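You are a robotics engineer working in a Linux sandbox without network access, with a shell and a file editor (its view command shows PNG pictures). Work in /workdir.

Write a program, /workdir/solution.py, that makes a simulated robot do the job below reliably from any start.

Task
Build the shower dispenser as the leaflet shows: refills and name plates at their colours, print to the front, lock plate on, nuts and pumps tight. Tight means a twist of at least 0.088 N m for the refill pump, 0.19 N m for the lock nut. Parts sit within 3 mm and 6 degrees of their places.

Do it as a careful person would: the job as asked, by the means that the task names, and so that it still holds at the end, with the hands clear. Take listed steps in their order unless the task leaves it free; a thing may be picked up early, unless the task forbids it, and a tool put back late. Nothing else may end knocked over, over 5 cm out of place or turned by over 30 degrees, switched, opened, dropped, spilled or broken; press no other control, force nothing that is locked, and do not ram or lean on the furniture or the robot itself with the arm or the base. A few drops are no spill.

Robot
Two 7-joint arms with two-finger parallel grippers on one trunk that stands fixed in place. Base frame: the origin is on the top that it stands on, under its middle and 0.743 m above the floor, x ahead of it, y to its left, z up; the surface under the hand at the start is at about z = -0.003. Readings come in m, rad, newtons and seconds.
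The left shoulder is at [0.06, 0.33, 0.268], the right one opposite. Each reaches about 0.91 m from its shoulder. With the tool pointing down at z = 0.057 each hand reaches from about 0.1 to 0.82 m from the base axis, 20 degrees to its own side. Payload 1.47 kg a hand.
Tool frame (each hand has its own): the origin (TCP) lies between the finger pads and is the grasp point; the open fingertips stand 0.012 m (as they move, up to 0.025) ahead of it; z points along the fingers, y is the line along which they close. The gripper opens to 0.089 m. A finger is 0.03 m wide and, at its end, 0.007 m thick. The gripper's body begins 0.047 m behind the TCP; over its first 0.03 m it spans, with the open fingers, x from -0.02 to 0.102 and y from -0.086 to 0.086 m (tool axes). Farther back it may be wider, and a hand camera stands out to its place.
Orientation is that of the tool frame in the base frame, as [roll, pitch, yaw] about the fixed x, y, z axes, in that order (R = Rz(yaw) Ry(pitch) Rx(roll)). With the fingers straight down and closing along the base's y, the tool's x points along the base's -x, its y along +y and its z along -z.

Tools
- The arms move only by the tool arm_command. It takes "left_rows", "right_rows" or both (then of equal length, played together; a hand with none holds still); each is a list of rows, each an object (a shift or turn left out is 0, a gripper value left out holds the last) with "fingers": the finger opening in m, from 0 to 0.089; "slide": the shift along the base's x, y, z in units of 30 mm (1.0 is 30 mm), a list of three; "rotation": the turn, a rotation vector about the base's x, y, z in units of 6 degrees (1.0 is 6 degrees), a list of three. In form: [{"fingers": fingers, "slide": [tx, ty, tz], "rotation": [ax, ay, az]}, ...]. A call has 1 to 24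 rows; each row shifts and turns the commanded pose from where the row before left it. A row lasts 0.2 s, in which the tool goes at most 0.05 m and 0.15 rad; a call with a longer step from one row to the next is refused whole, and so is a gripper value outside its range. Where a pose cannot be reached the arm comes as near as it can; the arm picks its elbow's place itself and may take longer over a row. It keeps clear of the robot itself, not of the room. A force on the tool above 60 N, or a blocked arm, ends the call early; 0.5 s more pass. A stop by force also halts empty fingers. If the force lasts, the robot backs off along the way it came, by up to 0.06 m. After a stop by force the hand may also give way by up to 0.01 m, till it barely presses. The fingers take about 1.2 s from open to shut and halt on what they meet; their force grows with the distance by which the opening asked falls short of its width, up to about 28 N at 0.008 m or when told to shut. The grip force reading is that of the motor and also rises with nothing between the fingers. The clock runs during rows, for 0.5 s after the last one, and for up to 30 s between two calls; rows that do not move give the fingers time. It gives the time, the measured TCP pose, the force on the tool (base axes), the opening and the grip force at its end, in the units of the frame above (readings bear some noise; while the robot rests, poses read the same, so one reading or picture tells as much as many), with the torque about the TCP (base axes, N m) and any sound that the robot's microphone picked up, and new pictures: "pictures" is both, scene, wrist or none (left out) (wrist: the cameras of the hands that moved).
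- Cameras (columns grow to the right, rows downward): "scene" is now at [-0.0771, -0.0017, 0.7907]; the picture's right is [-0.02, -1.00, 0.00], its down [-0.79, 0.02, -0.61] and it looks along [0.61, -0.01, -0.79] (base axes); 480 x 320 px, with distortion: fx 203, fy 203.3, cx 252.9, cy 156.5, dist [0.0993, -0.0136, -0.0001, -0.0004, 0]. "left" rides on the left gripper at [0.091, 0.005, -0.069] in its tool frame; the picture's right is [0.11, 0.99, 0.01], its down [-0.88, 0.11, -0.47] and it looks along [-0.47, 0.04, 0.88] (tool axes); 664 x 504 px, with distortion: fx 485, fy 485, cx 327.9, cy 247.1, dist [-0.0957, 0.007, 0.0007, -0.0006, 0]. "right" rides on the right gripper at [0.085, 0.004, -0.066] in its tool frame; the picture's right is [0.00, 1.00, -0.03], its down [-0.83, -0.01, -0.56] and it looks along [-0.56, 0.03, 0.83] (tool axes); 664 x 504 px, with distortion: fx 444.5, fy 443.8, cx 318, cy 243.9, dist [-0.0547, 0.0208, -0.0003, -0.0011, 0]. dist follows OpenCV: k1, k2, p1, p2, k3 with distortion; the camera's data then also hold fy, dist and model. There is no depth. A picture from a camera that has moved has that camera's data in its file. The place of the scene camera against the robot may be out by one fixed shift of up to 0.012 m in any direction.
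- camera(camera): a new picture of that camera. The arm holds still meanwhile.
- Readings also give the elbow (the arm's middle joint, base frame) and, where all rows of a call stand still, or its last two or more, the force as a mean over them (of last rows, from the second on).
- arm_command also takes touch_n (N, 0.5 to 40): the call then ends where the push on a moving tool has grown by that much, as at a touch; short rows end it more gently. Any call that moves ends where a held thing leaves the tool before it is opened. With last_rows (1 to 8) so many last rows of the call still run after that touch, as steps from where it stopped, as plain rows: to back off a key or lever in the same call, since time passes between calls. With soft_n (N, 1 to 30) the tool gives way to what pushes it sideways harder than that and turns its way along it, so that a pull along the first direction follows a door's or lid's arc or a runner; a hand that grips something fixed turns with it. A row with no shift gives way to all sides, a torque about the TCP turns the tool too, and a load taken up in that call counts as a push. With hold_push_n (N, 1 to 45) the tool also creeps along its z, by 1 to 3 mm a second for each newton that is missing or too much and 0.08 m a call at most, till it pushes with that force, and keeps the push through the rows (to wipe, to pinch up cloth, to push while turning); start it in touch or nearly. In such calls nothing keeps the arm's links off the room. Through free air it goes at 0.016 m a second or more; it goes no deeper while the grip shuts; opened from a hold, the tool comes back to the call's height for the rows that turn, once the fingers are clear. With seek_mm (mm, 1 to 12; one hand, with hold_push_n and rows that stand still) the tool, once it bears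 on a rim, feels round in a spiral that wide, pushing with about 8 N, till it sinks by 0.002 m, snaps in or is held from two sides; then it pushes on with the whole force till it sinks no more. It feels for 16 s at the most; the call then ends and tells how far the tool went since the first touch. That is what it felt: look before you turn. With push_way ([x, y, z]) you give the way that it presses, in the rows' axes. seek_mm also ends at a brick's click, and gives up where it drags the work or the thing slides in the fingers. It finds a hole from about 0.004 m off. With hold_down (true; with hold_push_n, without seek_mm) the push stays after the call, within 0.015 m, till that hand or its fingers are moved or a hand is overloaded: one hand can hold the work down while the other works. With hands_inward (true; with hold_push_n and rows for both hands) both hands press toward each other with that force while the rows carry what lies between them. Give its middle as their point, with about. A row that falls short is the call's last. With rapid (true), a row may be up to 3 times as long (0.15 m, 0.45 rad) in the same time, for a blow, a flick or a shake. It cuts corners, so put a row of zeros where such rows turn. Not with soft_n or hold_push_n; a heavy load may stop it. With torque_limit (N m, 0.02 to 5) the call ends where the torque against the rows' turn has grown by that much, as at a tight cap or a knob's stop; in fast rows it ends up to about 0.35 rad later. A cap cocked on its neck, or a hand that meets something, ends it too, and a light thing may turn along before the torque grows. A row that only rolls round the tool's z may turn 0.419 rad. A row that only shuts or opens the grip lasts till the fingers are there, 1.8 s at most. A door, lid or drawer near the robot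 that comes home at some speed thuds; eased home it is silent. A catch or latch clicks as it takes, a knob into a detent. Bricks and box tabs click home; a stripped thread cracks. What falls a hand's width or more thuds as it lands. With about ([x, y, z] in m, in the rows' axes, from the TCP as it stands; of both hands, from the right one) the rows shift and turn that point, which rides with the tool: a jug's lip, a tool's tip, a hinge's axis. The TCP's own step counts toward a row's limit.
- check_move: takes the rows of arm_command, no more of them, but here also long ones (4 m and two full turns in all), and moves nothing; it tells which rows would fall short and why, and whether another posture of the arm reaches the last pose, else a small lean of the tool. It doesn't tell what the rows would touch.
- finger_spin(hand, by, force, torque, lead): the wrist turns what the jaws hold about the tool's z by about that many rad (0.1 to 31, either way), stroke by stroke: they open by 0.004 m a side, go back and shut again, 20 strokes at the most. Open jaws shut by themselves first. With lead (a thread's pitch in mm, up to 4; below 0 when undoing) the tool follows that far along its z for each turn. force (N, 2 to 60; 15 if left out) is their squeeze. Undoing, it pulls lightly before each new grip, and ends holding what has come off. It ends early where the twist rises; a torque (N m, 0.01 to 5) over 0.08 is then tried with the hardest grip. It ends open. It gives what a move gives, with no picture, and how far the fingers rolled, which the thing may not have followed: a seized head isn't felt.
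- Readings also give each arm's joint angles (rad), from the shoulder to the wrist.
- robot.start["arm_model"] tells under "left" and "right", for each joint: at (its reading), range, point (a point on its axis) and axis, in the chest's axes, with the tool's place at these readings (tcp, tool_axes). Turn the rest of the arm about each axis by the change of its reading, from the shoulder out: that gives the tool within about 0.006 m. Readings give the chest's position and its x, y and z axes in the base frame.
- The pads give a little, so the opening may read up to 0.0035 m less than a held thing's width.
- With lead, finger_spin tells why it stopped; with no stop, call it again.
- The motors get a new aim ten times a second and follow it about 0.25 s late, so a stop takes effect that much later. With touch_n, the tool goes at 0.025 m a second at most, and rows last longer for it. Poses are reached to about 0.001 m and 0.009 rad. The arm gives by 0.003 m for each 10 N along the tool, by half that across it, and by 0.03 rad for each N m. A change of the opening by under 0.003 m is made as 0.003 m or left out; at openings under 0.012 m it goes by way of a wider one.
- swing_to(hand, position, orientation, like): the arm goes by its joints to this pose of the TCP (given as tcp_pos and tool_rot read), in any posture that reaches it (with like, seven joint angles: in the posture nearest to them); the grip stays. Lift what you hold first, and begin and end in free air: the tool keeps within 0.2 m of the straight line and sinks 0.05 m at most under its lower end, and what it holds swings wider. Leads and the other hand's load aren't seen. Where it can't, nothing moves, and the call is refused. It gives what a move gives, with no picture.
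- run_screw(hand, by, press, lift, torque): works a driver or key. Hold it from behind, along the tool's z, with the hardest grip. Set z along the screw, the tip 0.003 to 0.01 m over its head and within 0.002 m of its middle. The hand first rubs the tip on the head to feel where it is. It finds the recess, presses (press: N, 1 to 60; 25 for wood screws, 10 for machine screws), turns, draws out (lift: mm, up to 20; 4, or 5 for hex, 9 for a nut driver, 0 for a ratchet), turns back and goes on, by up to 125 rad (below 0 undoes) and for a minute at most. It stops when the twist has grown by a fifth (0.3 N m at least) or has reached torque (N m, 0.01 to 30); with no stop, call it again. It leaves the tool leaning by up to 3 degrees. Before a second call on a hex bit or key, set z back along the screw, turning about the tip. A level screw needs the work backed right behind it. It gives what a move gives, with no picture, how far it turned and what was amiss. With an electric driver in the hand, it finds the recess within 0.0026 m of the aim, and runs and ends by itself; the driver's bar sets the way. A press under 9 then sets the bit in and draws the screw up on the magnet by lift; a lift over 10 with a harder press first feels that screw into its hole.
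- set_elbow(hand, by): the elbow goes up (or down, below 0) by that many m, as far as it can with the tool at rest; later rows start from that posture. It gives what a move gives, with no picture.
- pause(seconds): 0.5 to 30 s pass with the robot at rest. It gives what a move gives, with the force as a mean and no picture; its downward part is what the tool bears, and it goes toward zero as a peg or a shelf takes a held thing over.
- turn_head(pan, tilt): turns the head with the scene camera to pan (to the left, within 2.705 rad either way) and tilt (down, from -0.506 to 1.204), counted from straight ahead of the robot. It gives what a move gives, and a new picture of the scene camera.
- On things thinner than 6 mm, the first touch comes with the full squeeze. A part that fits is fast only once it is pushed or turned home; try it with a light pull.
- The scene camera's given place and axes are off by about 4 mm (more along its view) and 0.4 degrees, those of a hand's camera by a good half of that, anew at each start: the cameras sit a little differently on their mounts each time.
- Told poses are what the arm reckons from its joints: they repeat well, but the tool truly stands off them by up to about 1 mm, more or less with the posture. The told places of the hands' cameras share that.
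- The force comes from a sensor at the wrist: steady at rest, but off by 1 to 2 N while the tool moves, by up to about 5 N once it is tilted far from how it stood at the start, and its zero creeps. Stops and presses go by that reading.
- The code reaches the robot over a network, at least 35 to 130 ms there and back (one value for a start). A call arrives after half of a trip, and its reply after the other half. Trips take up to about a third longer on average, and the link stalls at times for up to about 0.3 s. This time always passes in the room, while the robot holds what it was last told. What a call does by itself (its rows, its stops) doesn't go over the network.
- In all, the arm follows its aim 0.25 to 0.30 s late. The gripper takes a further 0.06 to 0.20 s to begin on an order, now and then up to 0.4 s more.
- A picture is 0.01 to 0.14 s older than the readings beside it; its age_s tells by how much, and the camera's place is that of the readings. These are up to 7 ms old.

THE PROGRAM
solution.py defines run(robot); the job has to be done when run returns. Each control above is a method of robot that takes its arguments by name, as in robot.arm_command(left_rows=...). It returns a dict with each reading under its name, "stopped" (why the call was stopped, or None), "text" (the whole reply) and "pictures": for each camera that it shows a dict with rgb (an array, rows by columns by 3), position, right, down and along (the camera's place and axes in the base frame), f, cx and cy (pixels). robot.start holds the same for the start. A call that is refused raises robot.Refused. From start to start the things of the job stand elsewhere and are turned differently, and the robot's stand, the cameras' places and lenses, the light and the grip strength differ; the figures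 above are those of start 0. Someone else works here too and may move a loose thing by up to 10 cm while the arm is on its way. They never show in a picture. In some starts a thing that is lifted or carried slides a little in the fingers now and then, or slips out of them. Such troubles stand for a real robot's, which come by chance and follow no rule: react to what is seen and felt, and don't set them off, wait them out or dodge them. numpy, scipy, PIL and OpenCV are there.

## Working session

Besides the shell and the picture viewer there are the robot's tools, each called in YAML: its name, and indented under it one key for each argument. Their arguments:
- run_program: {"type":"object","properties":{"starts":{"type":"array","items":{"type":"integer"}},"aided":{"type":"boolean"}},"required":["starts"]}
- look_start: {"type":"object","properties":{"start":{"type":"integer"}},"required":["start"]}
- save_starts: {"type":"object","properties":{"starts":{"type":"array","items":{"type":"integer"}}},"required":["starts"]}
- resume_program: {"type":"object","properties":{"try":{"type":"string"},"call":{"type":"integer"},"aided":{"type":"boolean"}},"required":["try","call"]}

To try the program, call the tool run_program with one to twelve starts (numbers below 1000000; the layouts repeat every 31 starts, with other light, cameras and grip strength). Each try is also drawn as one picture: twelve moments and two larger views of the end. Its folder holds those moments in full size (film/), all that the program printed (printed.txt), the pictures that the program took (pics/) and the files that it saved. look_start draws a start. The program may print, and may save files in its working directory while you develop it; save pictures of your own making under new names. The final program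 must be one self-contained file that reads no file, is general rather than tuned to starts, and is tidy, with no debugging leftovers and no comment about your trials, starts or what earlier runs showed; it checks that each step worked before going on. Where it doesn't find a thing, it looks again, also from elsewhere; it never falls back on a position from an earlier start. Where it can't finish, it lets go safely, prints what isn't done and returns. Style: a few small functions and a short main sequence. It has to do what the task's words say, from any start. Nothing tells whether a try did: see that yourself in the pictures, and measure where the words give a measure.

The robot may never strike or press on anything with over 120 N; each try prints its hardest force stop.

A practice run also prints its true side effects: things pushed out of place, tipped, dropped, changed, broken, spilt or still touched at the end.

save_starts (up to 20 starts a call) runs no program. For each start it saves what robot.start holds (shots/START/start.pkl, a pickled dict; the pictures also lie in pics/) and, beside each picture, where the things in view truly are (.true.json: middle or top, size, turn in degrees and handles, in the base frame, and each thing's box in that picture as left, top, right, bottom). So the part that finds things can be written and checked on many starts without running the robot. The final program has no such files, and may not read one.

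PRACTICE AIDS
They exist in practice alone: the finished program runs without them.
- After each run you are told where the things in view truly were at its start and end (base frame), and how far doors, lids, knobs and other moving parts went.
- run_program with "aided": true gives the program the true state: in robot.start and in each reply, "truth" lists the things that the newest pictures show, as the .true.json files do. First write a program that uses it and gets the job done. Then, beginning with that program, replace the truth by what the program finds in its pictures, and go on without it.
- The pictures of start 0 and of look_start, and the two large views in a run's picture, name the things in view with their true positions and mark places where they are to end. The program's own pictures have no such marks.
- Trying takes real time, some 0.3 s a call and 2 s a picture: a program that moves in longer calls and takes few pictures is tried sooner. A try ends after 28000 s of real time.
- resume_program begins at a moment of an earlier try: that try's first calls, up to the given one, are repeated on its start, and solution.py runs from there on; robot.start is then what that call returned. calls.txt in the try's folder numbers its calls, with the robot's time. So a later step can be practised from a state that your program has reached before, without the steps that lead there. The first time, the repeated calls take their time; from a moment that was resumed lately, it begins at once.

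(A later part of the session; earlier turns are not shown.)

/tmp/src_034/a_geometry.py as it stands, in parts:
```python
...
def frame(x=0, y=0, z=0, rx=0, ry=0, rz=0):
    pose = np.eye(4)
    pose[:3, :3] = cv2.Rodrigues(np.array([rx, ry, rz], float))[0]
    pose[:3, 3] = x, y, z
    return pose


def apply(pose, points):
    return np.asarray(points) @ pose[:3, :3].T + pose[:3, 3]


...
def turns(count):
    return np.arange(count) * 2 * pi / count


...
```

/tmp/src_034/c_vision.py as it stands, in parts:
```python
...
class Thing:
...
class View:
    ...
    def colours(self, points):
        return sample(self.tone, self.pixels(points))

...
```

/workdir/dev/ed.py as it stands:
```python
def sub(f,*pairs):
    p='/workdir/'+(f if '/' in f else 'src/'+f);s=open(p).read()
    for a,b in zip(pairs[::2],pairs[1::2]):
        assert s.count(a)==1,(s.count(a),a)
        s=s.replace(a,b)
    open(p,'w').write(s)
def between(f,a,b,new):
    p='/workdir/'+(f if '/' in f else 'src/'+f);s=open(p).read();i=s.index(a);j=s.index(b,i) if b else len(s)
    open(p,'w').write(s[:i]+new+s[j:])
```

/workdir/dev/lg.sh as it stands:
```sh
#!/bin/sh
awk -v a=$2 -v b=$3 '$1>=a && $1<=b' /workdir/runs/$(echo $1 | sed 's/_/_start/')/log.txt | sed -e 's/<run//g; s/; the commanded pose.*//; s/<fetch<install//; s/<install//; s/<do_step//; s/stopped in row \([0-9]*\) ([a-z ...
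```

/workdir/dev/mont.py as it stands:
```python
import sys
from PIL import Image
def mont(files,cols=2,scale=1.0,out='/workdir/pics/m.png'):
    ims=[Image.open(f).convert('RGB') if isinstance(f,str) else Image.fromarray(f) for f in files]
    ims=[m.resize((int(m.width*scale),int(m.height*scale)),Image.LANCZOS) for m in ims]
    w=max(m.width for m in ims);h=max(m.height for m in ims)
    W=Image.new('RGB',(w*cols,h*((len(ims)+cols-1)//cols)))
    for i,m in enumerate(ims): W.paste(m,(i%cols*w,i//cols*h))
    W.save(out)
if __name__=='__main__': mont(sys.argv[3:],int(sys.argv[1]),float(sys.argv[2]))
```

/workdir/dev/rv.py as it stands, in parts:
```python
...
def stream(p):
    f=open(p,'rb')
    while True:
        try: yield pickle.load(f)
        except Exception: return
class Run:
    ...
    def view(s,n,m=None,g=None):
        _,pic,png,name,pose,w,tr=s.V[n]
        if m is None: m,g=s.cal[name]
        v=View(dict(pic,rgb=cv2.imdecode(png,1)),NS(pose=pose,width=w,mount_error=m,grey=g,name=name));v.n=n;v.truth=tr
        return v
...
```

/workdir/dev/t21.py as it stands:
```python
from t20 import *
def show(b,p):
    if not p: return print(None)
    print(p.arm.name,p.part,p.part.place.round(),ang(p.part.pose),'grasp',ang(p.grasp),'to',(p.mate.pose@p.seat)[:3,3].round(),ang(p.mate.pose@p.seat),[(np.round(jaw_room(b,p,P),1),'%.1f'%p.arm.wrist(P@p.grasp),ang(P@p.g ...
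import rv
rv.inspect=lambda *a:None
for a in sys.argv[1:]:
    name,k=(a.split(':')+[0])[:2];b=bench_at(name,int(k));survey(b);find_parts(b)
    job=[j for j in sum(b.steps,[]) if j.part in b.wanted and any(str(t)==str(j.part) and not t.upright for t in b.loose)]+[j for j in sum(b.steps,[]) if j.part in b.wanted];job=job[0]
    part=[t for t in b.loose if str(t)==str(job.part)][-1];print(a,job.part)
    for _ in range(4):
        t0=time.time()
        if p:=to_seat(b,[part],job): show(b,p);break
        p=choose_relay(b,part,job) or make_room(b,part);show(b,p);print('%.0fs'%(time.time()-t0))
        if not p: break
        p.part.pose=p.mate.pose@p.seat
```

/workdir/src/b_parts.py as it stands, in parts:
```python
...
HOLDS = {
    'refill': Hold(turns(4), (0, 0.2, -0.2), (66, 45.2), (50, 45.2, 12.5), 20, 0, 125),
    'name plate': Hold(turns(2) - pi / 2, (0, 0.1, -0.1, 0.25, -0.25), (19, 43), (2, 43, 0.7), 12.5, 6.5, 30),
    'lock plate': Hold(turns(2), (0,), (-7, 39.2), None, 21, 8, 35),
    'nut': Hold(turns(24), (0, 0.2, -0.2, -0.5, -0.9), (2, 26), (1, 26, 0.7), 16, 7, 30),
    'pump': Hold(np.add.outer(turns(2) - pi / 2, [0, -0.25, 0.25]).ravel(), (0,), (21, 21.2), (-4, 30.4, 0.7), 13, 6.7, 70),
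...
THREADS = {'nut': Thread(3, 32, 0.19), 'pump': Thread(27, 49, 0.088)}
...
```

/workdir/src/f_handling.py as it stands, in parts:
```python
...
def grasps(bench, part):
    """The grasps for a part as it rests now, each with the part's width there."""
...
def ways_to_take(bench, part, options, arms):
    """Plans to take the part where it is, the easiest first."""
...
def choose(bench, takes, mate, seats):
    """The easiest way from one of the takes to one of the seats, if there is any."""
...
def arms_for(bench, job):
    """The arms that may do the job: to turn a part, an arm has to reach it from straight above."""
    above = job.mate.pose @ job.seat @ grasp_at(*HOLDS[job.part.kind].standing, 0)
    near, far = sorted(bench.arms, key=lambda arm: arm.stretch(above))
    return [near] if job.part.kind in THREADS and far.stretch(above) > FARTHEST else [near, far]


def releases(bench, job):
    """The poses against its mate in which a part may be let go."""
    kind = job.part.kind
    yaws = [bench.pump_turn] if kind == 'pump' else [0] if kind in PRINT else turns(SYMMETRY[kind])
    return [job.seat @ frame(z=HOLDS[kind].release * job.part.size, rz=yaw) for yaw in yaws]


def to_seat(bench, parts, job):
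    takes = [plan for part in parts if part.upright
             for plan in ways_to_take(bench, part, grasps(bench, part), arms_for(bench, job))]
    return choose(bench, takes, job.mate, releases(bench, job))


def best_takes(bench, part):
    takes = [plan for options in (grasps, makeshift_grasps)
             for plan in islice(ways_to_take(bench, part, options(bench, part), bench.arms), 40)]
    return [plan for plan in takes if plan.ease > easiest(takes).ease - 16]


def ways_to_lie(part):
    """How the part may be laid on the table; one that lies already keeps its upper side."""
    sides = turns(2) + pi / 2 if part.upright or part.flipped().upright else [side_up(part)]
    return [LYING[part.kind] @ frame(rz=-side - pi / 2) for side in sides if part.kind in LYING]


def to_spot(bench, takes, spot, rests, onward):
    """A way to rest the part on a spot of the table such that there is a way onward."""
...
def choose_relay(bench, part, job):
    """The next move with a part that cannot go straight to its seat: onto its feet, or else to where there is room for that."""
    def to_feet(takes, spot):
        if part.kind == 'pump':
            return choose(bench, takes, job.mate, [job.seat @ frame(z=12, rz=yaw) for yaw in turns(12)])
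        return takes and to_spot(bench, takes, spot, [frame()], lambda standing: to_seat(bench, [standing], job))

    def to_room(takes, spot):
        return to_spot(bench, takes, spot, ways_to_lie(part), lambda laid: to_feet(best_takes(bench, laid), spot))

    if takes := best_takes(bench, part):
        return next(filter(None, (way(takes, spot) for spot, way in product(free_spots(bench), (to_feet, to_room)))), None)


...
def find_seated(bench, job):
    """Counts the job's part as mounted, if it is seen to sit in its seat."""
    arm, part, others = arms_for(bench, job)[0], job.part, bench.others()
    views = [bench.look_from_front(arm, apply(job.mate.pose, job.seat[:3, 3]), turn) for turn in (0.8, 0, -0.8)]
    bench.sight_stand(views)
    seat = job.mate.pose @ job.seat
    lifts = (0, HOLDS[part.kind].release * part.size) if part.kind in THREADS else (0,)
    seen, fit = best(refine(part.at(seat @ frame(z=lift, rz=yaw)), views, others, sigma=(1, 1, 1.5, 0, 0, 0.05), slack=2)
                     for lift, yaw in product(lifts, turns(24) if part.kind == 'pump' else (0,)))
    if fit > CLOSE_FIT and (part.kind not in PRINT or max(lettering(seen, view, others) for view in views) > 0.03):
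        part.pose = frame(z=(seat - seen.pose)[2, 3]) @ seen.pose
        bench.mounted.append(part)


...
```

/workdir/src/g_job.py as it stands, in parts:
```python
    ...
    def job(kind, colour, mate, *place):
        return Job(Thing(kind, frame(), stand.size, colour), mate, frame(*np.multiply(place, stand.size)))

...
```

```bash
cd /workdir && sh dev/lg.sh 041_7 1208 1400 165 | grep -vE "grip<look|pause|picture|swing<fly<park|FIT detect" | sed 's/F \[\(.*\)\] T/F[\1]/' | awk '$1>1245' | head -120
```

```text
1247 2322 SURVEY ['pump'] dt42
1247 2322 FREED
1249 2358 swing<fly<travel r [479.9 -109.6 339.5] y90.1 F[0.7, 1.3, -0.9] -0.05 w88.7 [0.3 -0. 0.2 1.7 0. 1.4 -1.1] 
1252 2361 swing<fly<travel r [610.2 -240.7 340.4] y-0.3 F[1.1, 1.5, -0.8] -0.06 w88.7 [0.2 0.3 -0.1 1.3 0. 1.5 0.2] 
1255 2365 swing<fly<travel r [479.8 -371. 340.2] y-90.2 F[0.6, 1.4, -0.5] -0.06 w88.7 [-0.1 -0.2 0. 1.9 0. 1.4 1.5] 
1259 2369 swing<fly<travel l [479.8 370.4 340.5] y89.7 F[-1.9, 0.1, 0.0] -0.03 w88.7 [-0.1 -0.2 0. 1.9 0. 1.4 1.5] 
1262 2373 swing<fly<travel l [610.1 239.8 339.6] y-0.1 F[-2.2, 0.7, -0.5] -0.04 w88.7 [0.1 0.3 0. 1.3 -0. 1.5 0.2] 
1265 2376 swing<fly<travel l [479.8 110.3 339.8] y-89.9 F[-2.0, 0.6, -0.1] -0.04 w88.7 [0.3 -0. 0.1 1.7 0. 1.4 -1.1] 
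1267 2378 FIT survey<survey<take_stock stand 0.56 [648. 52.5 1. ] [152. 0.] d [-0.2 -0.3 0. ] [0. 0. -0.1]
1268 2384 swing<fly<travel l [659.8 149. 259.8] y108.0 F[-2.0, 0.5, -0.3] -0.02 w88.7 [0.3 0.6 -0.1 1.2 0. 1.4 2.2] 
1271 2387 swing<fly<travel l [686.4 160. 259.9] y61.9 F[-2.0, 0.6, 0.0] -0.03 w88.7 [0.3 0.7 -0. 1. 0. 1.5 1.3] 
1274 2390 swing<fly<travel l [672.5 115.1 260. ] y16.1 F[-2.0, 0.7, 0.0] -0.02 w88.7 [0.3 0.7 0. 1. -0. 1.5 0.6] 
1276 2391 FIT sight_stand<find_seated<take_stock stand 0.57 [648.2 52.8 1. ] [152. 0.] d [0.2 0.2 0. ] [0. 0. 0.]
1276 2391 FIT find_seated<take_stock pump 0.25 [697.2 26.3 125.2] [166.2 0. ] d [-2.7 1. -1.5] [0. 0. -0.8]
1276 2391 SEATED pump False
1277 2409 swing<fly<travel l [480.1 129.8 340.6] y89.9 F[-1.9, 0.2, 0.0] -0.03 w88.7 [0.5 -0. -0. 1.8 -0. 1.4 2. ] 
1280 2412 swing<fly<travel l [582.1 16.6 339.6] y0.0 F[-1.7, 0.6, -0.4] -0.02 w88.7 [0.6 0.5 -0. 1. 0. 1.6 0.5] 
1283 2416 swing<fly<travel l [470.7 -119.5 340. ] y-90.0 F[-1.7, 0.4, -0.2] -0.03 w88.7 [0.8 0.5 0. 1. -0. 1.6 -0.7] 
1285 2417 SURVEY ['pump'] dt40
1287 2454 swing<fly<travel r [302. 13.8 269.5] y167.5 F[0.9, 1.0, -0.7] -0.05 w88.7 [0.9 -0.2 0.1 2.1 0. 1.2 -2. ] 
1290 2459 swing<fly<travel r [556.4 -41.9 270.5] y-12.5 F[1.2, 1.5, -1.0] -0.05 w88.7 [0.6 0.3 -0.1 1.5 0. 1.3 0.7] 
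1291 2460 move<fly<travel r [556.4 -41.6 220.6] y-12.5 F[1.3, 1.4, 0.0] -0.05 w88.7 
1293 2461 FIT inspect pump 0.81 [422.2 -8. 19.5] [76.6 78. ] d [-0.5 0.7 -1. ] [0. -0. -1.]
1293 2461 FIT inspect pump 0.81 [422.2 -8. 19.5] [76.6 78. ] d [-0.5 0.7 -1. ] [0. 0. -1.]
1293 2461 FIT inspect pump 0.81 [422.2 -8. 19.5] [76.6 78. ] d [-0.5 0.7 -1. ] [0. -0. -1.]
1293 2461 FIT find_front<inspect pump 0.81 [422.2 -8. 19.4] [78. 78.] d [0. 0. -0.] [-1. 0.8 0.3]
1293 2461 RELAY (array([699.9, 25.3, 138.7]), array([-60., 0.])) dt1.0
1293 2461 PLAN ('right', 'pump', array([156.8, 46.5]), [(array([12. , 55.8]), '2.2'), (array([2.2, 36.2]), '-2.2')]) dt1.0
1294 2472 swing<fly<travel r [443.3 -24. 219.7] y142.1 F[0.1, 0.9, -0.9] 0.03 w88.7 [-0.1 0.5 0.5 1.7 0.6 1.6 -2.2] 
1295 2473 swing<fly<travel r [443.4 -23.9 219.8] y142.0 F[0.0, 1.0, -1.0] 0.03 w88.7 [-0.1 0.5 0.5 1.7 0.6 1.6 -2.2] 
1296 2475 grip<pick r [443.3 -24. 219.8] y142.0 F[0.0, 1.0, -1.0] 0.04 w56.1 
1297 2482 move<descend<pick r [442.9 -23.7 69.7] y142.0 F[-0.1, 1.2, -0.7] 0.06 w56.1 
1299 2483 FIT pick pump 0.70 [423.2 -9.4 19.4] [77.8 78. ] d [1. -1.3 0. ] [0. -0. -0.2]
1300 2484 grip<pick r [442.9 -23.8 69.9] y142.0 F[-0.2, 1.2, -0.6] 0.05 w41.8 
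1301 2487 pick r [443.7 -25.2 28.7] y142.0 F[-0.1, 0.9, -1.2] 0.02 w41.8 
1302 2488 grip<pick r [443.6 -25.1 28.8] y141.9 F[-0.1, 1.0, -1.1] 0.03 w31.6 
1303 2491 move<fly<travel r [443.5 -25.5 270.9] y142.0 F[0.2, 1.0, -1.4] 0.06 w31.6 
1304 2491 REFUSED swing_to {'hand': 'right', 'position': [(0.694634640129565), (0.011766178450881556), (0.2705031690484789)], 'orientation': [(-3.141592653589793), (
1304 2491 SETBACK call<swing<fly it found no way there; nothing moved
1305 2494 move<fly<travel r [444.2 -25.4 270.1] y141.9 F[1.1, 1.5, -0.9] -0.05 w31.6 
1306 2497 swing<fly<travel r [285. -370. 560.3] y-45.8 F[0.8, 1.3, -1.0] -0.06 w31.6 [-0.2 -0.5 -0. 1.5 0. 2.2 0.6] 
1307 2500 swing<fly<travel r [608.4 -34.2 270.2] y-111.4 F[0.9, 1.2, -0.8] -0.05 w31.6 [0.7 0.6 -0.3 1.2 0.2 1.4 2.3] 
1308 2502 move<fly<travel r [694.6 11.5 270.4] y-111.2 F[0.9, 0.8, -1.6] 0.03 w31.6 
1310 2503 FIT see_load<set_down pump 0.72 [699.8 25.1 247.6] [92.2 0.1] d [0. 0. 0.4] [0. -0. 0.1]
1310 2503 FIT see_load<set_down pump 0.73 [700.5 26.6 247.7] [91.8 0.4] d [0.7 1.4 0.5] [-0.3 0.1 -0.3]
1311 2509 move<descend<set_down r [694.6 11.5 169.3] y-111.2 F[0.7, 0.6, -2.0] 0.02 w31.6 
1312 2511 set_down r [695.5 11.7 161. ] y-111.2 F[1.0, 0.7, -1.4] 0.03 w31.6 STOP7 touch
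1313 2513 grip<let_go<set_down r [694.4 11.4 161.7] y-111.2 F[0.6, 0.8, -1.0] 0.0 w35.7 
1314 2514 move<fly<park r [694.4 11.5 220.5] y-111.2 F[1.0, 0.6, -0.7] 0.05 w35.7 
1316 2522 swing<fly<travel l [570.2 19.9 220.1] y-177.6 F[-2.1, 0.6, -0.2] -0.01 w88.7 [0.5 0.4 0.1 1.5 -0.1 1.2 -2.5] 
1319 2527 swing<fly<travel l [683.5 87. 220.1] y2.2 F[-2.1, 0.5, -0.1] -0.02 w88.7 [0.4 0.8 -0. 0.9 0. 1.4 0.4] 
1320 2528 move<fly<travel l [686. 86.3 220.4] y2.1 F[-2.0, 0.5, -0.2] -0.02 w88.7 
1322 2529 FIT inspect pump 0.72 [701.4 25.3 132. ] [93.2 0.2] d [0.7 0.1 -6.1] [0. 0. 1.]
1322 2529 FIT inspect pump 0.73 [701.4 25.3 131.9] [93.2 0.2] d [0.7 0. -6.2] [0. 0. 1.]
1322 2529 FIT inspect pump 0.73 [701.4 25.3 131.9] [93.2 0.2] d [0.7 0. -6.2] [0. 0. 1.]
1322 2529 FIT find_front<inspect pump 0.72 [701.3 25.2 131.8] [93.2 0.2] d [-0.1 -0.1 -0.1] [0. 0. 0.]
1322 2529 DEFER pump
1323 2536 move<fly<travel l [683.6 87. 220.1] y2.1 F[-2.1, 0.6, -0.3] -0.03 w88.7 
1324 2540 swing<fly<travel l [571.4 17.7 220. ] y-176.7 F[-2.2, 0.4, -0.2] -0.03 w88.7 [0.4 0.5 0.1 1.5 -0.1 1.2 -2.5] 
1327 2546 swing<fly<travel l [684.8 88.7 220.3] y3.2 F[-2.0, 0.3, -0.4] -0.03 w88.7 [0.4 0.8 -0. 0.9 0. 1.4 0.4] 
1328 2546 move<fly<travel l [686.8 87.8 220.3] y3.1 F[-2.1, 0.2, -0.4] -0.04 w88.7 
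1330 2548 FIT inspect pump 0.74 [701.5 25.6 132.2] [93.2 0.2] d [0.2 0.4 0.5] [0. -0. -0.1]
1330 2548 FIT inspect pump 0.74 [701.5 25.6 132.2] [93.2 0.2] d [0.2 0.4 0.5] [0. -0. -0.1]
1330 2548 FIT inspect pump 0.74 [701.5 25.6 132.2] [93.2 0.2] d [0.2 0.4 0.5] [0. -0. -0.1]
1330 2548 FIT find_front<inspect pump 0.74 [701.5 25.6 132.2] [93.1 0.2] d [0. 0. 0.] [-0. -0. -0.1]
1330 2548 DEFER pump
1331 2555 move<fly<travel l [684.6 88.8 220. ] y3.1 F[-2.4, 0.3, -0.4] -0.04 w88.7 
1332 2559 swing<fly<travel l [571.4 18.5 219.8] y-176.9 F[-2.1, 0.2, -0.4] -0.03 w88.7 [0.4 0.5 0.1 1.5 -0.1 1.2 -2.5] 
1335 2564 swing<fly<travel l [684.4 89.3 220.1] y3.3 F[-2.0, 0.4, -0.5] -0.03 w88.7 [0.4 0.8 -0. 0.9 0. 1.4 0.4] 
1336 2565 move<fly<travel l [686.5 88.3 219.8] y3.2 F[-2.3, 0.4, -0.3] -0.03 w88.7 
1338 2566 FIT inspect pump 0.75 [701.3 25.1 132. ] [97.2 0.2] d [-0.2 -0.5 -0.3] [-0. -0. -2.8]
1338 2566 FIT inspect pump 0.75 [701.3 25.1 132. ] [93.1 0.2] d [-0.2 -0.5 -0.3] [-0. 0. -0.1]
1338 2566 FIT inspect pump 0.75 [701.3 25.1 132. ] [97.2 0.2] d [-0.2 -0.5 -0.3] [-0. -0. -2.8]
1338 2566 FIT find_front<inspect pump 0.76 [701.3 25.1 132. ] [92.9 0.2] d [-0. -0. -0.] [0. 0. 5.7]
1338 2566 RELAY (array([699.9, 25.3, 138.7]), array([0., 0.])) dt0.3
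1338 2566 PLAN ('left', 'pump', array([30. , 46.5]), [(array([1.7, 55.8]), '2.4'), (array([2.2, 36.2]), '-2.5')]) dt0.3
1339 2574 move<fly<travel l [684.6 89.1 220.7] y3.2 F[-2.2, 0.4, -0.4] -0.03 w88.7 
1340 2576 swing<fly<travel l [692.6 38.3 220.4] y123.2 F[-2.1, 0.3, -0.3] 0.13 w88.7 [-0.2 0.5 0.7 1.8 0.5 0.3 2. ] 
1341 2577 swing<fly<travel l [692.7 38. 220.6] y122.9 F[-2.5, 0.4, -0.2] 0.16 w88.7 [-0.1 0.5 0.5 1.8 0.7 0.4 1.9] 
1342 2579 grip<pick l [692.8 38.2 220.5] y122.9 F[-2.5, 0.2, -0.3] 0.18 w56.1 
1343 2580 move<descend<pick l [693.3 38.1 208. ] y122.9 F[-2.8, 0.1, -0.3] 0.21 w56.1 
1345 2581 FIT pick pump 0.73 [700.2 26. 132. ] [93. 0.2] d [-1.1 0.8 0. ] [0. 0. 0.1]
1346 2582 grip<pick l [693.3 37.9 208.4] y122.9 F[-2.6, 0.2, -0.1] 0.18 w41.8 
1347 2585 pick l [691.8 38.2 155.5] y122.9 F[-2.7, 0.4, -0.1] 0.18 w41.8 
1348 2586 grip<pick l [691.8 38.3 155.7] y122.9 F[-2.6, 0.4, 0.2] 0.17 w31.6 
1349 2588 move<fly<travel l [692. 38.7 270.8] y123.1 F[-2.7, 0.1, -0.5] 0.21 w31.6 
1350 2588 REFUSED swing_to {'hand': 'left', 'position': [(0.6849432082480164), (0.024786726184132225), (0.2709921446542628)], 'orientation': [(3.1415926535897927), (
1350 2588 SETBACK call<swing<fly it found no way there; nothing moved
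1351 2590 move<fly<travel l [625.8 68.9 271.6] y123.2 F[-2.0, 0.3, -0.7] -0.02 w31.6 
1352 2594 swing<fly<travel l [284. 369.9 560.5] y45.7 F[-2.2, 0.4, -0.5] -0.02 w31.6 [-0.2 -0.5 0. 1.5 -0. 2.2 0.6] 
1353 2598 swing<fly<travel l [619.7 56.1 270.9] y-177.9 F[-2.2, 0.5, -0.7] -0.02 w31.6 [0.1 0.6 0.6 1.2 -0.3 1.5 -2.5] 
1354 2600 move<fly<travel l [685.1 24.5 270.8] y-178.1 F[-2.6, 0.1, -0.9] -0.14 w31.6 
1356 2601 FIT see_load<set_down pump 0.66 [699.9 24.9 247.3] [151.6 0.2] d [-0. -0.1 -2.9] [-0. 0. -0.2]
1356 2601 FIT see_load<set_down pump 0.66 [699.2 24.8 247.3] [151.6 0.4] d [-0.7 -0.2 0.1] [-0. 0.3 -0.1]
1357 2606 move<descend<set_down l [685. 24.4 213.7] y-177.4 F[-2.6, -0.1, 0.0] -0.14 w31.6 STOP4 touch
1357 2606 SETBACK move<descend<set_down STOP4 touch
1357 2606 ## Once more, as STOP4 touch
1358 2607 move<fly<travel l [684.5 24.9 270.5] y-177.5 F[-2.9, 0.1, -0.5] -0.14 w31.6 
1359 2607 REFUSED swing_to {'hand': 'left', 'position': [(0.6922170216969065), (0.0385703161411757), (0.27084465138464575)], 'orientation': [(-3.1370049238480853), (
1359 2607 SETBACK call<swing<fly it found no way there; nothing moved
1360 2610 move<fly<travel l [620. 56.1 270.4] y-178.0 F[-1.9, 0.0, -0.2] -0.03 w31.6 
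1361 2614 swing<fly<travel l [284.2 370.2 560. ] y45.8 F[-2.3, 0.4, -0.4] -0.03 w31.6 [-0.2 -0.5 0. 1.5 0. 2.2 0.6] 
1362 2617 swing<fly<travel l [625.4 69.4 270.9] y123.0 F[-2.3, 0.6, -0.5] -0.03 w31.6 [0.8 0.6 -0.6 1.2 0.3 1.5 2.4] 
1363 2619 move<fly<travel l [692.1 38.9 271. ] y123.2 F[-2.5, 0.0, -0.8] 0.19 w31.6 
1365 2620 FIT see_load<set_down<free_hands pump 0.55 [699.7 26. 247.9] [92.2 0.2] d [-0.3 -0.2 0.8] [-0. -0. -0.6]
1365 2620 FIT see_load<set_down<free_hands pump 0.51 [699.7 26.1 247.8] [92.4 0.2] d [-0.4 -0.1 0.7] [0. 0. -0.4]
1366 2625 move<descend<set_down l [691.8 39.2 213. ] y123.7 F[-2.5, 0.2, 0.3] 0.21 w31.6 STOP4 touch
1366 2625 SETBACK move<descend<set_down STOP4 touch
1366 2625 ## Once more, as STOP4 touch
1367 2626 move<fly<travel l [691.8 38.9 270.6] y123.7 F[-2.7, 0.3, -0.5] 0.19 w31.6 
1368 2628 swing<fly<travel l [692.3 38.4 270.9] y124.2 F[-2.6, 0.4, -0.3] 0.18 w31.6 [-0.2 0.4 0.6 1.7 0.5 0.4 2.1] 
1369 2630 swing<fly<travel l [692.4 38.2 270.9] y124.2 F[-2.5, 0.2, -0.6] 0.17 w31.6 [0.1 0.4 0.3 1.7 0.8 0.5 1.9] 
1371 2631 FIT see_load<set_down<free_hands pump 0.52 [699.9 25.3 248.5] [93. 0.2] d [-0.2 -0.1 0.8] [-0. -0. -0.3]
1371 2631 FIT see_load<set_down<free_hands pump 0.51 [700.2 24.9 248.5] [93.1 0.5] d [0.1 -0.5 0.9] [-0.4 -0.2 -0.2]
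1372 2636 move<descend<set_down l [692.3 38.1 211.8] y124.1 F[-2.4, 0.1, -0.4] 0.18 w31.6 STOP4 touch
1372 2636 SETBACK move<descend<set_down STOP4 touch
1372 2636 ## Once more, as STOP4 touch
1373 2638 move<fly<travel l [692.7 38.9 268.9] y124.3 F[-2.4, 0.4, -0.8] 0.16 w31.6 
1374 2640 swing<fly<travel l [692.8 38.9 269.1] y124.2 F[-2.4, 0.3, -0.4] 0.16 w31.6 [-0.2 0.4 0.6 1.7 0.5 0.4 2.1] 
1375 2641 swing<fly<travel l [692.8 38.9 269.8] y124.0 F[-2.7, 0.2, -0.6] 0.18 w31.6 [0.1 0.4 0.3 1.7 0.8 0.5 1.9] 
```

View /workdir/runs/041_start7/film.png

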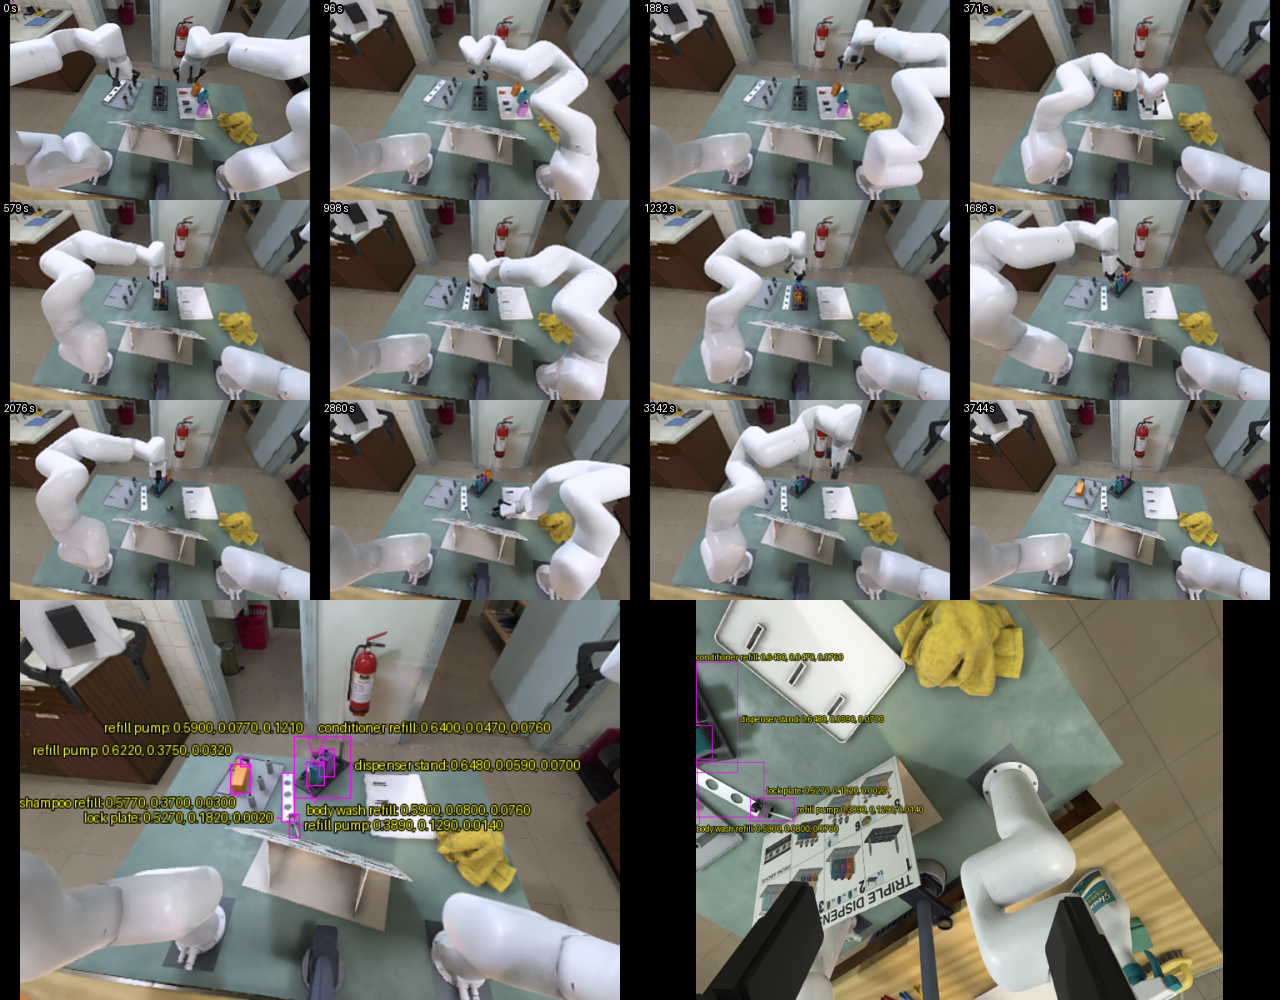

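```bash
cd /workdir && PYTHONPATH=dev python3 -B - <<'E'
from ed import *
f='f_handling.py'
between(f,'def to_seat(','def best_takes','''def to_seat(bench, parts, job):
    """The easiest way to take one of the parts straight to its seat. A pump may lie, and at need go in at any turn."""
    is_pump, seats = job.part.kind == 'pump', releases(bench, job)
    takes = [plan for part in parts if part.upright or is_pump
             for plan in ways_to_take(bench, part, grasps(bench, part), arms_for(bench, job))]
    return (choose(bench, takes, job.mate, seats)
            or choose(bench, takes, job.mate, [seats[0] @ frame(rz=yaw) for yaw in turns(12) if is_pump]))


''')
between(f,'    def to_feet(takes, spot):','    if takes := best_takes(bench, part):\n        return next(filter(None, (way','''    def onward(resting):
        return to_seat(bench, [resting], job)

    def to_feet(takes, spot):
        return takes and part.kind != 'pump' and to_spot(bench, takes, spot, [frame()], onward)

    def to_room(takes, spot):
        return to_spot(bench, takes, spot, ways_to_lie(part), lambda laid: onward(laid) or to_feet(best_takes(bench, laid), spot))

''')
sub(f,"    lifts = (0, HOLDS[part.kind].release * part.size) if part.kind in THREADS else (0,)\n","    lifts = np.multiply((0, hold.release, hold.entry), part.size) if part.kind in THREADS else (0,)\n","    seat = job.mate.pose @ job.seat\n    lifts","    seat, hold = job.mate.pose @ job.seat, HOLDS[part.kind]\n    lifts")
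E
./build.sh; cd dev;  python3 -B t21.py 040_12:-1 040_5:-1 2>&1 | sed 's/np.float64//g; s/array//g' > /tmp/o1 & python3 -B t21.py 040_14:-1 040_8:-1 2>&1 | sed 's/np.float64//g; s/array//g'; wait; cat /tmp/o1; cd ..;  sh dev/lg.sh 040_5 300 316; grep -n "DEVDROP" runs/040_start10/log.txt runs/040_start14/log.txt
```

```text
1515 solution.py
040_14:-1 pump
right pump [467. 175.  19.] [145. 102.] grasp [155.  78.] to [ 524. -276.   13.] [-21. 102.] [(([ 3.6, 56.3]), '-0.4', ([ 31., 180.])), (([12. , 56.3]), '-2.5', ([-135.,  180.]))]
4s
right pump [ 524. -276.   13.] [-21. 102.] grasp [155. 134.] to [490.  52. 129.] [-21.   0.] [(([12. , 56.3]), '1.1', ([ 45., 124.])), (([ 8.4, 56.3]), '1.3', ([134., 134.]))]
040_8:-1 pump
right pump [335.  24.  12.] [ 71. 102.] grasp [-42.  78.] to [ 476. -276.   11.] [-111.  102.] [(([12., 55.]), '1.6', ([140., 163.])), (([12., 55.]), '-0.7', ([-41., 163.]))]
38s
left pump [ 476. -276.   11.] [-111.  102.] grasp [155. 134.] to [467. -18. 122.] [58.  0.] [(([12., 55.]), '0.3', ([-45., 124.])), (([10.5, 55. ]), '-1.5', ([-147.,  134.]))]
040_12:-1 pump
left pump [555.  53.   9.] [ 11. 102.] grasp [-25.  78.] to [620. -12.  11.] [-111.  102.] [(([12. , 52.8]), '1.9', ([ 76., 180.])), (([12. , 52.8]), '-0.2', ([-45., 180.]))]
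24s
right pump [620. -12.  11.] [-111.  102.] grasp [155. 134.] to [441. -71. 113.] [-33.   0.] [(([ 9.8, 52.8]), '-1.7', ([-45., 124.])), (([ 6.7, 52.8]), '1.1', ([122., 134.]))]
040_5:-1 pump
right pump [496.  96.  12.] [ -7. 102.] grasp [-25.  78.] to [ 620. -108.   12.] [ 24. 102.] [(([12. , 53.2]), '0.2', ([ 59., 180.])), (([12. , 53.2]), '1.2', ([ 90., 180.]))]
18s
right pump [ 620. -108.   12.] [ 24. 102.] grasp [155. 134.] to [519. -17. 116.] [10.  0.] [(([12. , 53.2]), '1.6', ([ 90., 124.])), (([ 2.2, 33.6]), '1.9', ([165., 134.]))]
300 609 move<fly<travel l [500.8 -66.1 219.7] y70.1 F [0.1, 0.6, 0.0] T 0.0 w61.2 
301 611 swing<fly<travel l [446.8 356.7 219.9] y89.9 F [0.6, 0.3, -0.3] T -0.01 w61.2 [-0.2 -0.3 0.1 2.3 0. 1.1 1.5] 
302 613 grip<look<inspect l [446.6 356.2 219.7] y89.9 F [0.3, 0.1, 0.1] T -0.01 w88.8 
305 618 swing<fly<travel l [446.5 96.3 220.1] y-90.4 F [0.2, 0.3, -0.2] T -0.01 w88.8 [0.4 -0. 0.2 2.1 0. 1.1 -1. ] 
307 619 FIT inspect brass nut 0.74 [446.3 226.7 -1.6] [-0.2 0. ] d [-0.2 0.2 0.2] [0. 0. -0.]
307 619 FIT inspect brass nut 0.74 [446.3 226.7 -1.6] [-0.2 0. ] d [-0.2 0.2 0.3] [0. 0. -0.]
307 619 FIT inspect brass nut 0.74 [446.3 226.7 -1.6] [-0.2 0. ] d [-0.2 0.2 0.2] [0. 0. -0.]
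307 619 PLAN ('left', 'brass nut', array([60., 0.]), [(array([12. , 48.9]), '1.3'), (array([12. , 48.9]), '2.1')]) dt0.9
308 627 swing<fly<travel l [446.3 226.7 220. ] y59.9 F [0.3, 0.3, 0.1] T -0.01 w88.8 [0.2 -0.2 0.1 2.3 0. 1.1 1.3] 
309 629 grip<pick l [446.4 226.8 220. ] y59.9 F [0.4, 0.1, 0.1] T -0.01 w48.8 
310 636 move<descend<pick l [445.6 226.9 47.3] y59.8 F [0.6, 0.3, 0.2] T 0.0 w48.8 
312 638 FIT pick brass nut 0.79 [446.1 226.4 -1.6] [-0.2 0. ] d [-0.2 -0.3 0. ] [0. 0. 0.]
313 639 grip<pick l [445.8 226.8 47.5] y59.8 F [0.5, 0.3, 0.1] T 0.0 w34.7 
314 641 pick l [445.9 226.2 33.1] y59.9 F [-0.5, 0.4, 1.3] T 0.01 w35.2 STOP2 touch
314 641 SETBACK pick something is in the way to the brass nut
314 641 ## Once more, as something is in the way to the brass nut.
314 641 FREED
315 643 move<fly<park l [446.1 226.5 220.3] y59.9 F [0.6, 0.1, -0.1] T -0.01 w34.7 
316 645 swing<fly<park l [285. 370.5 560.2] y46.1 F [0.4, 0.4, 0.0] T -0.01 w34.7 [-0.2 -0.5 -0. 1.5 -0. 2.2 0.6] 
runs/040_start10/log.txt:318:338 674 DEVDROP brass nut
runs/040_start14/log.txt:456:491 991 DEVDROP brass nut
runs/040_start14/log.txt:779:855 1714 DEVDROP pump
```

```bash
cd /workdir && grep -B1 "SETBACK pick something" runs/034_*/log.txt runs/040_*/log.txt | grep -v "^--" | sed 's/runs.//; s/.log.txt//; s/stopped in row/STOP/; s/  */ /g; s/the force on.*//' | cut -c1-130; cat dev/rv.py | tail -32
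```

```text
        s.cal={}
        for f in s.F:
            for n,m,g in f[3]: s.cal[s.V[n][3]]=(m,g)
    def view(s,n,m=None,g=None):
        _,pic,png,name,pose,w,tr=s.V[n]
        if m is None: m,g=s.cal[name]
        v=View(dict(pic,rgb=cv2.imdecode(png,1)),NS(pose=pose,width=w,mount_error=m,grey=g,name=name));v.n=n;v.truth=tr
        return v
    def fit(s,f):
        n,who,t,vs,oth,k,res,sh=f
        return NS(n=n,who=who,thing=Thing(*t),views=[s.view(*v) for v in vs],others=[Thing(*o) for o in oth],k=k,res=Thing(*res),share=sh)
    def at(s,n): return [s.fit(f) for f in s.F if f[0]==n]
def overlay(v,things,others=(),size=500,pad=15,focus=None):
    UV=[]
    for t in things:
        P,_=outline(t.shape,apply(inv(t.pose),v.pose[:3,3]),2);P=apply(t.pose,P);UV.append(v.pixels(P[v.sees(P,[o for o in others if norm(o.place-t.place)>6])]))
    uv=np.vstack(UV);fo=uv if focus is None else v.pixels(things[focus].surface())
    if len(fo)<3: return np.zeros((10,10,3),np.uint8)
    lo=np.clip(fo.min(0)-pad,0,[600,440]).astype(int);hi=np.maximum(fo.max(0)+pad,lo+20).astype(int)
    im=v.lens['rgb'][lo[1]:hi[1],lo[0]:hi[0]];z=size/max(im.shape)
    im=cv2.resize((255*(im/255)**0.75).astype(np.uint8),None,fx=z,fy=z,interpolation=cv2.INTER_CUBIC)
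    for u,c in zip(UV,[(255,0,0),(0,255,0),(255,255,0)]*9):
        for p in (u-lo+.5)*z-.5: cv2.circle(im,tuple(np.round(p*16).astype(int)),14,c,-1,cv2.LINE_AA,4)
    return im
if __name__=='__main__':
    ims=[]
    for a in sys.argv[1:]:
        if '_' in a: R=Run(a);continue
        if a[0]=='v': ims.append(cv2.resize(R.view(int(a[1:])).lens['rgb'],(500,380),interpolation=cv2.INTER_AREA));continue
        F=R.at(int(a))
        for v in F[0].views[-3:]: ims.append(overlay(v,[f.res for f in F],F[-1].others,focus=0,pad=30))
    mont(ims,3)
```

```bash
cd /workdir && grep -B1 "SETBACK pick.* something" runs/034_*/log.txt runs/040_*/log.txt | grep -v "^--" | sed 's/runs.//; s/.log.txt//; s/stopped in row/STOP/; s/  */ /g; s/(.* hand): the force on.*//; s/.*SETBACK.*way to/   /' | paste - - | cut -c1-150; python3 -B dev/rv.py 040_5 v312 v304 v307
```

```text
034_start62-387 779 pick<run<run l [491. 285. 37.3] y60.2 F [-0.1, -0.4, 0.9] T 0.01 w31.4 STOP 2 	    the brass nut
034_start65-461 902 pick<run<run l [555.5 203.3 36.9] y-60.1 F [-0.5, -0.9, -0.9] T 0.02 w30.8 STOP 2 	    the brass nut
034_start67-308 589 pick<run<run l [446.3 226. 34.2] y67.2 F [-0.6, -0.3, 1.5] T 0.01 w31.2 STOP 2 	    the brass nut
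034_start67-725 1359 pick<run<run l [491.6 153.9 111.3] y58.5 F [0.4, 0.2, 2.1] T 0.03 w26.4 STOP 2 	    the pump
034_start88-359 682 TEXT ['the right upper arm leant on something, up to 31 N', 'hardest press of base, trunk or arm so far: 67 N', 'stops so far: 1']
040_start14-538 1086 pick<run<run r [ 398. -116.8 31.1] y-6.7 F [-1.1, 0.2, 1.5] T -0.01 w38.1 STOP 2 	    the brass nut
040_start14-582 1175 pick<run<run r [ 397.6 -117.6 31.2] y29.6 F [-1.8, 0.2, 1.6] T 0.0 w38.1 STOP 2 	    the brass nut
040_start14-626 1264 pick<run<run r [ 398.5 -117.5 31.1] y66.7 F [-1.3, 0.7, 1.0] T -0.01 w38.1 STOP 2 	    the brass nut
040_start14-670 1354 pick<run<run r [ 398.7 -118. 31.2] y105.1 F [-1.3, 0.5, 1.1] T 0.0 w37.5 STOP 2 	    the brass nut
040_start14-714 1443 pick<run<run r [ 397.9 -116.9 31.1] y143.2 F [-1.4, 0.5, 1.1] T -0.02 w38.1 STOP 2 	    the brass nut
040_start5-314 641 pick<run<run l [445.9 226.2 33.1] y59.9 F [-0.5, 0.4, 1.3] T 0.01 w35.2 STOP 2 	    the brass nut
```

View /workdir/pics/m.png

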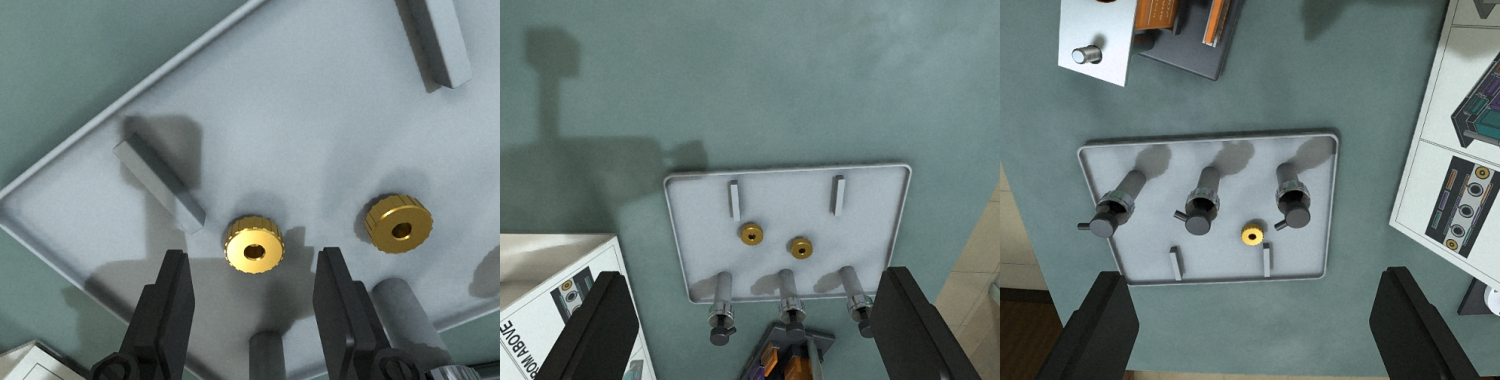

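```bash
cd /workdir/dev && cat > t36.py <<'E'
from rv import *
ims=[]
for name in sys.argv[1:]:
    R=Run(name);S=list(stream(R.d+'/states.pkl'))
    L=[Thing(*t) for t in S[0][5] if t[0]=='lock plate'][0]
    n0=[int(l.split()[0]) for l in open(R.d+'/log.txt') if 'DONE lock' in l][0]
    ns=[n for n in R.V if n>n0][:2]
    g=np.moveaxis(np.mgrid[-60:60:0.5,-130:130:0.5,0:1][...,0],0,-1)[...,[1,0,2]]*L.size
    im=np.mean([R.view(n).colours(apply(L.pose,g)) for n in ns],0)
    im=np.clip((im-np.median(im))*3+128,0,255).astype(np.uint8)
    im[::40,::4]=(255,0,0);im[::4,20::40]=(255,0,0)
    ims.append(im)
mont(ims,3)
E
python3 -B t36.py 040_5 034_62 034_65 034_66 034_68 034_80
```

```text
(no output)
```

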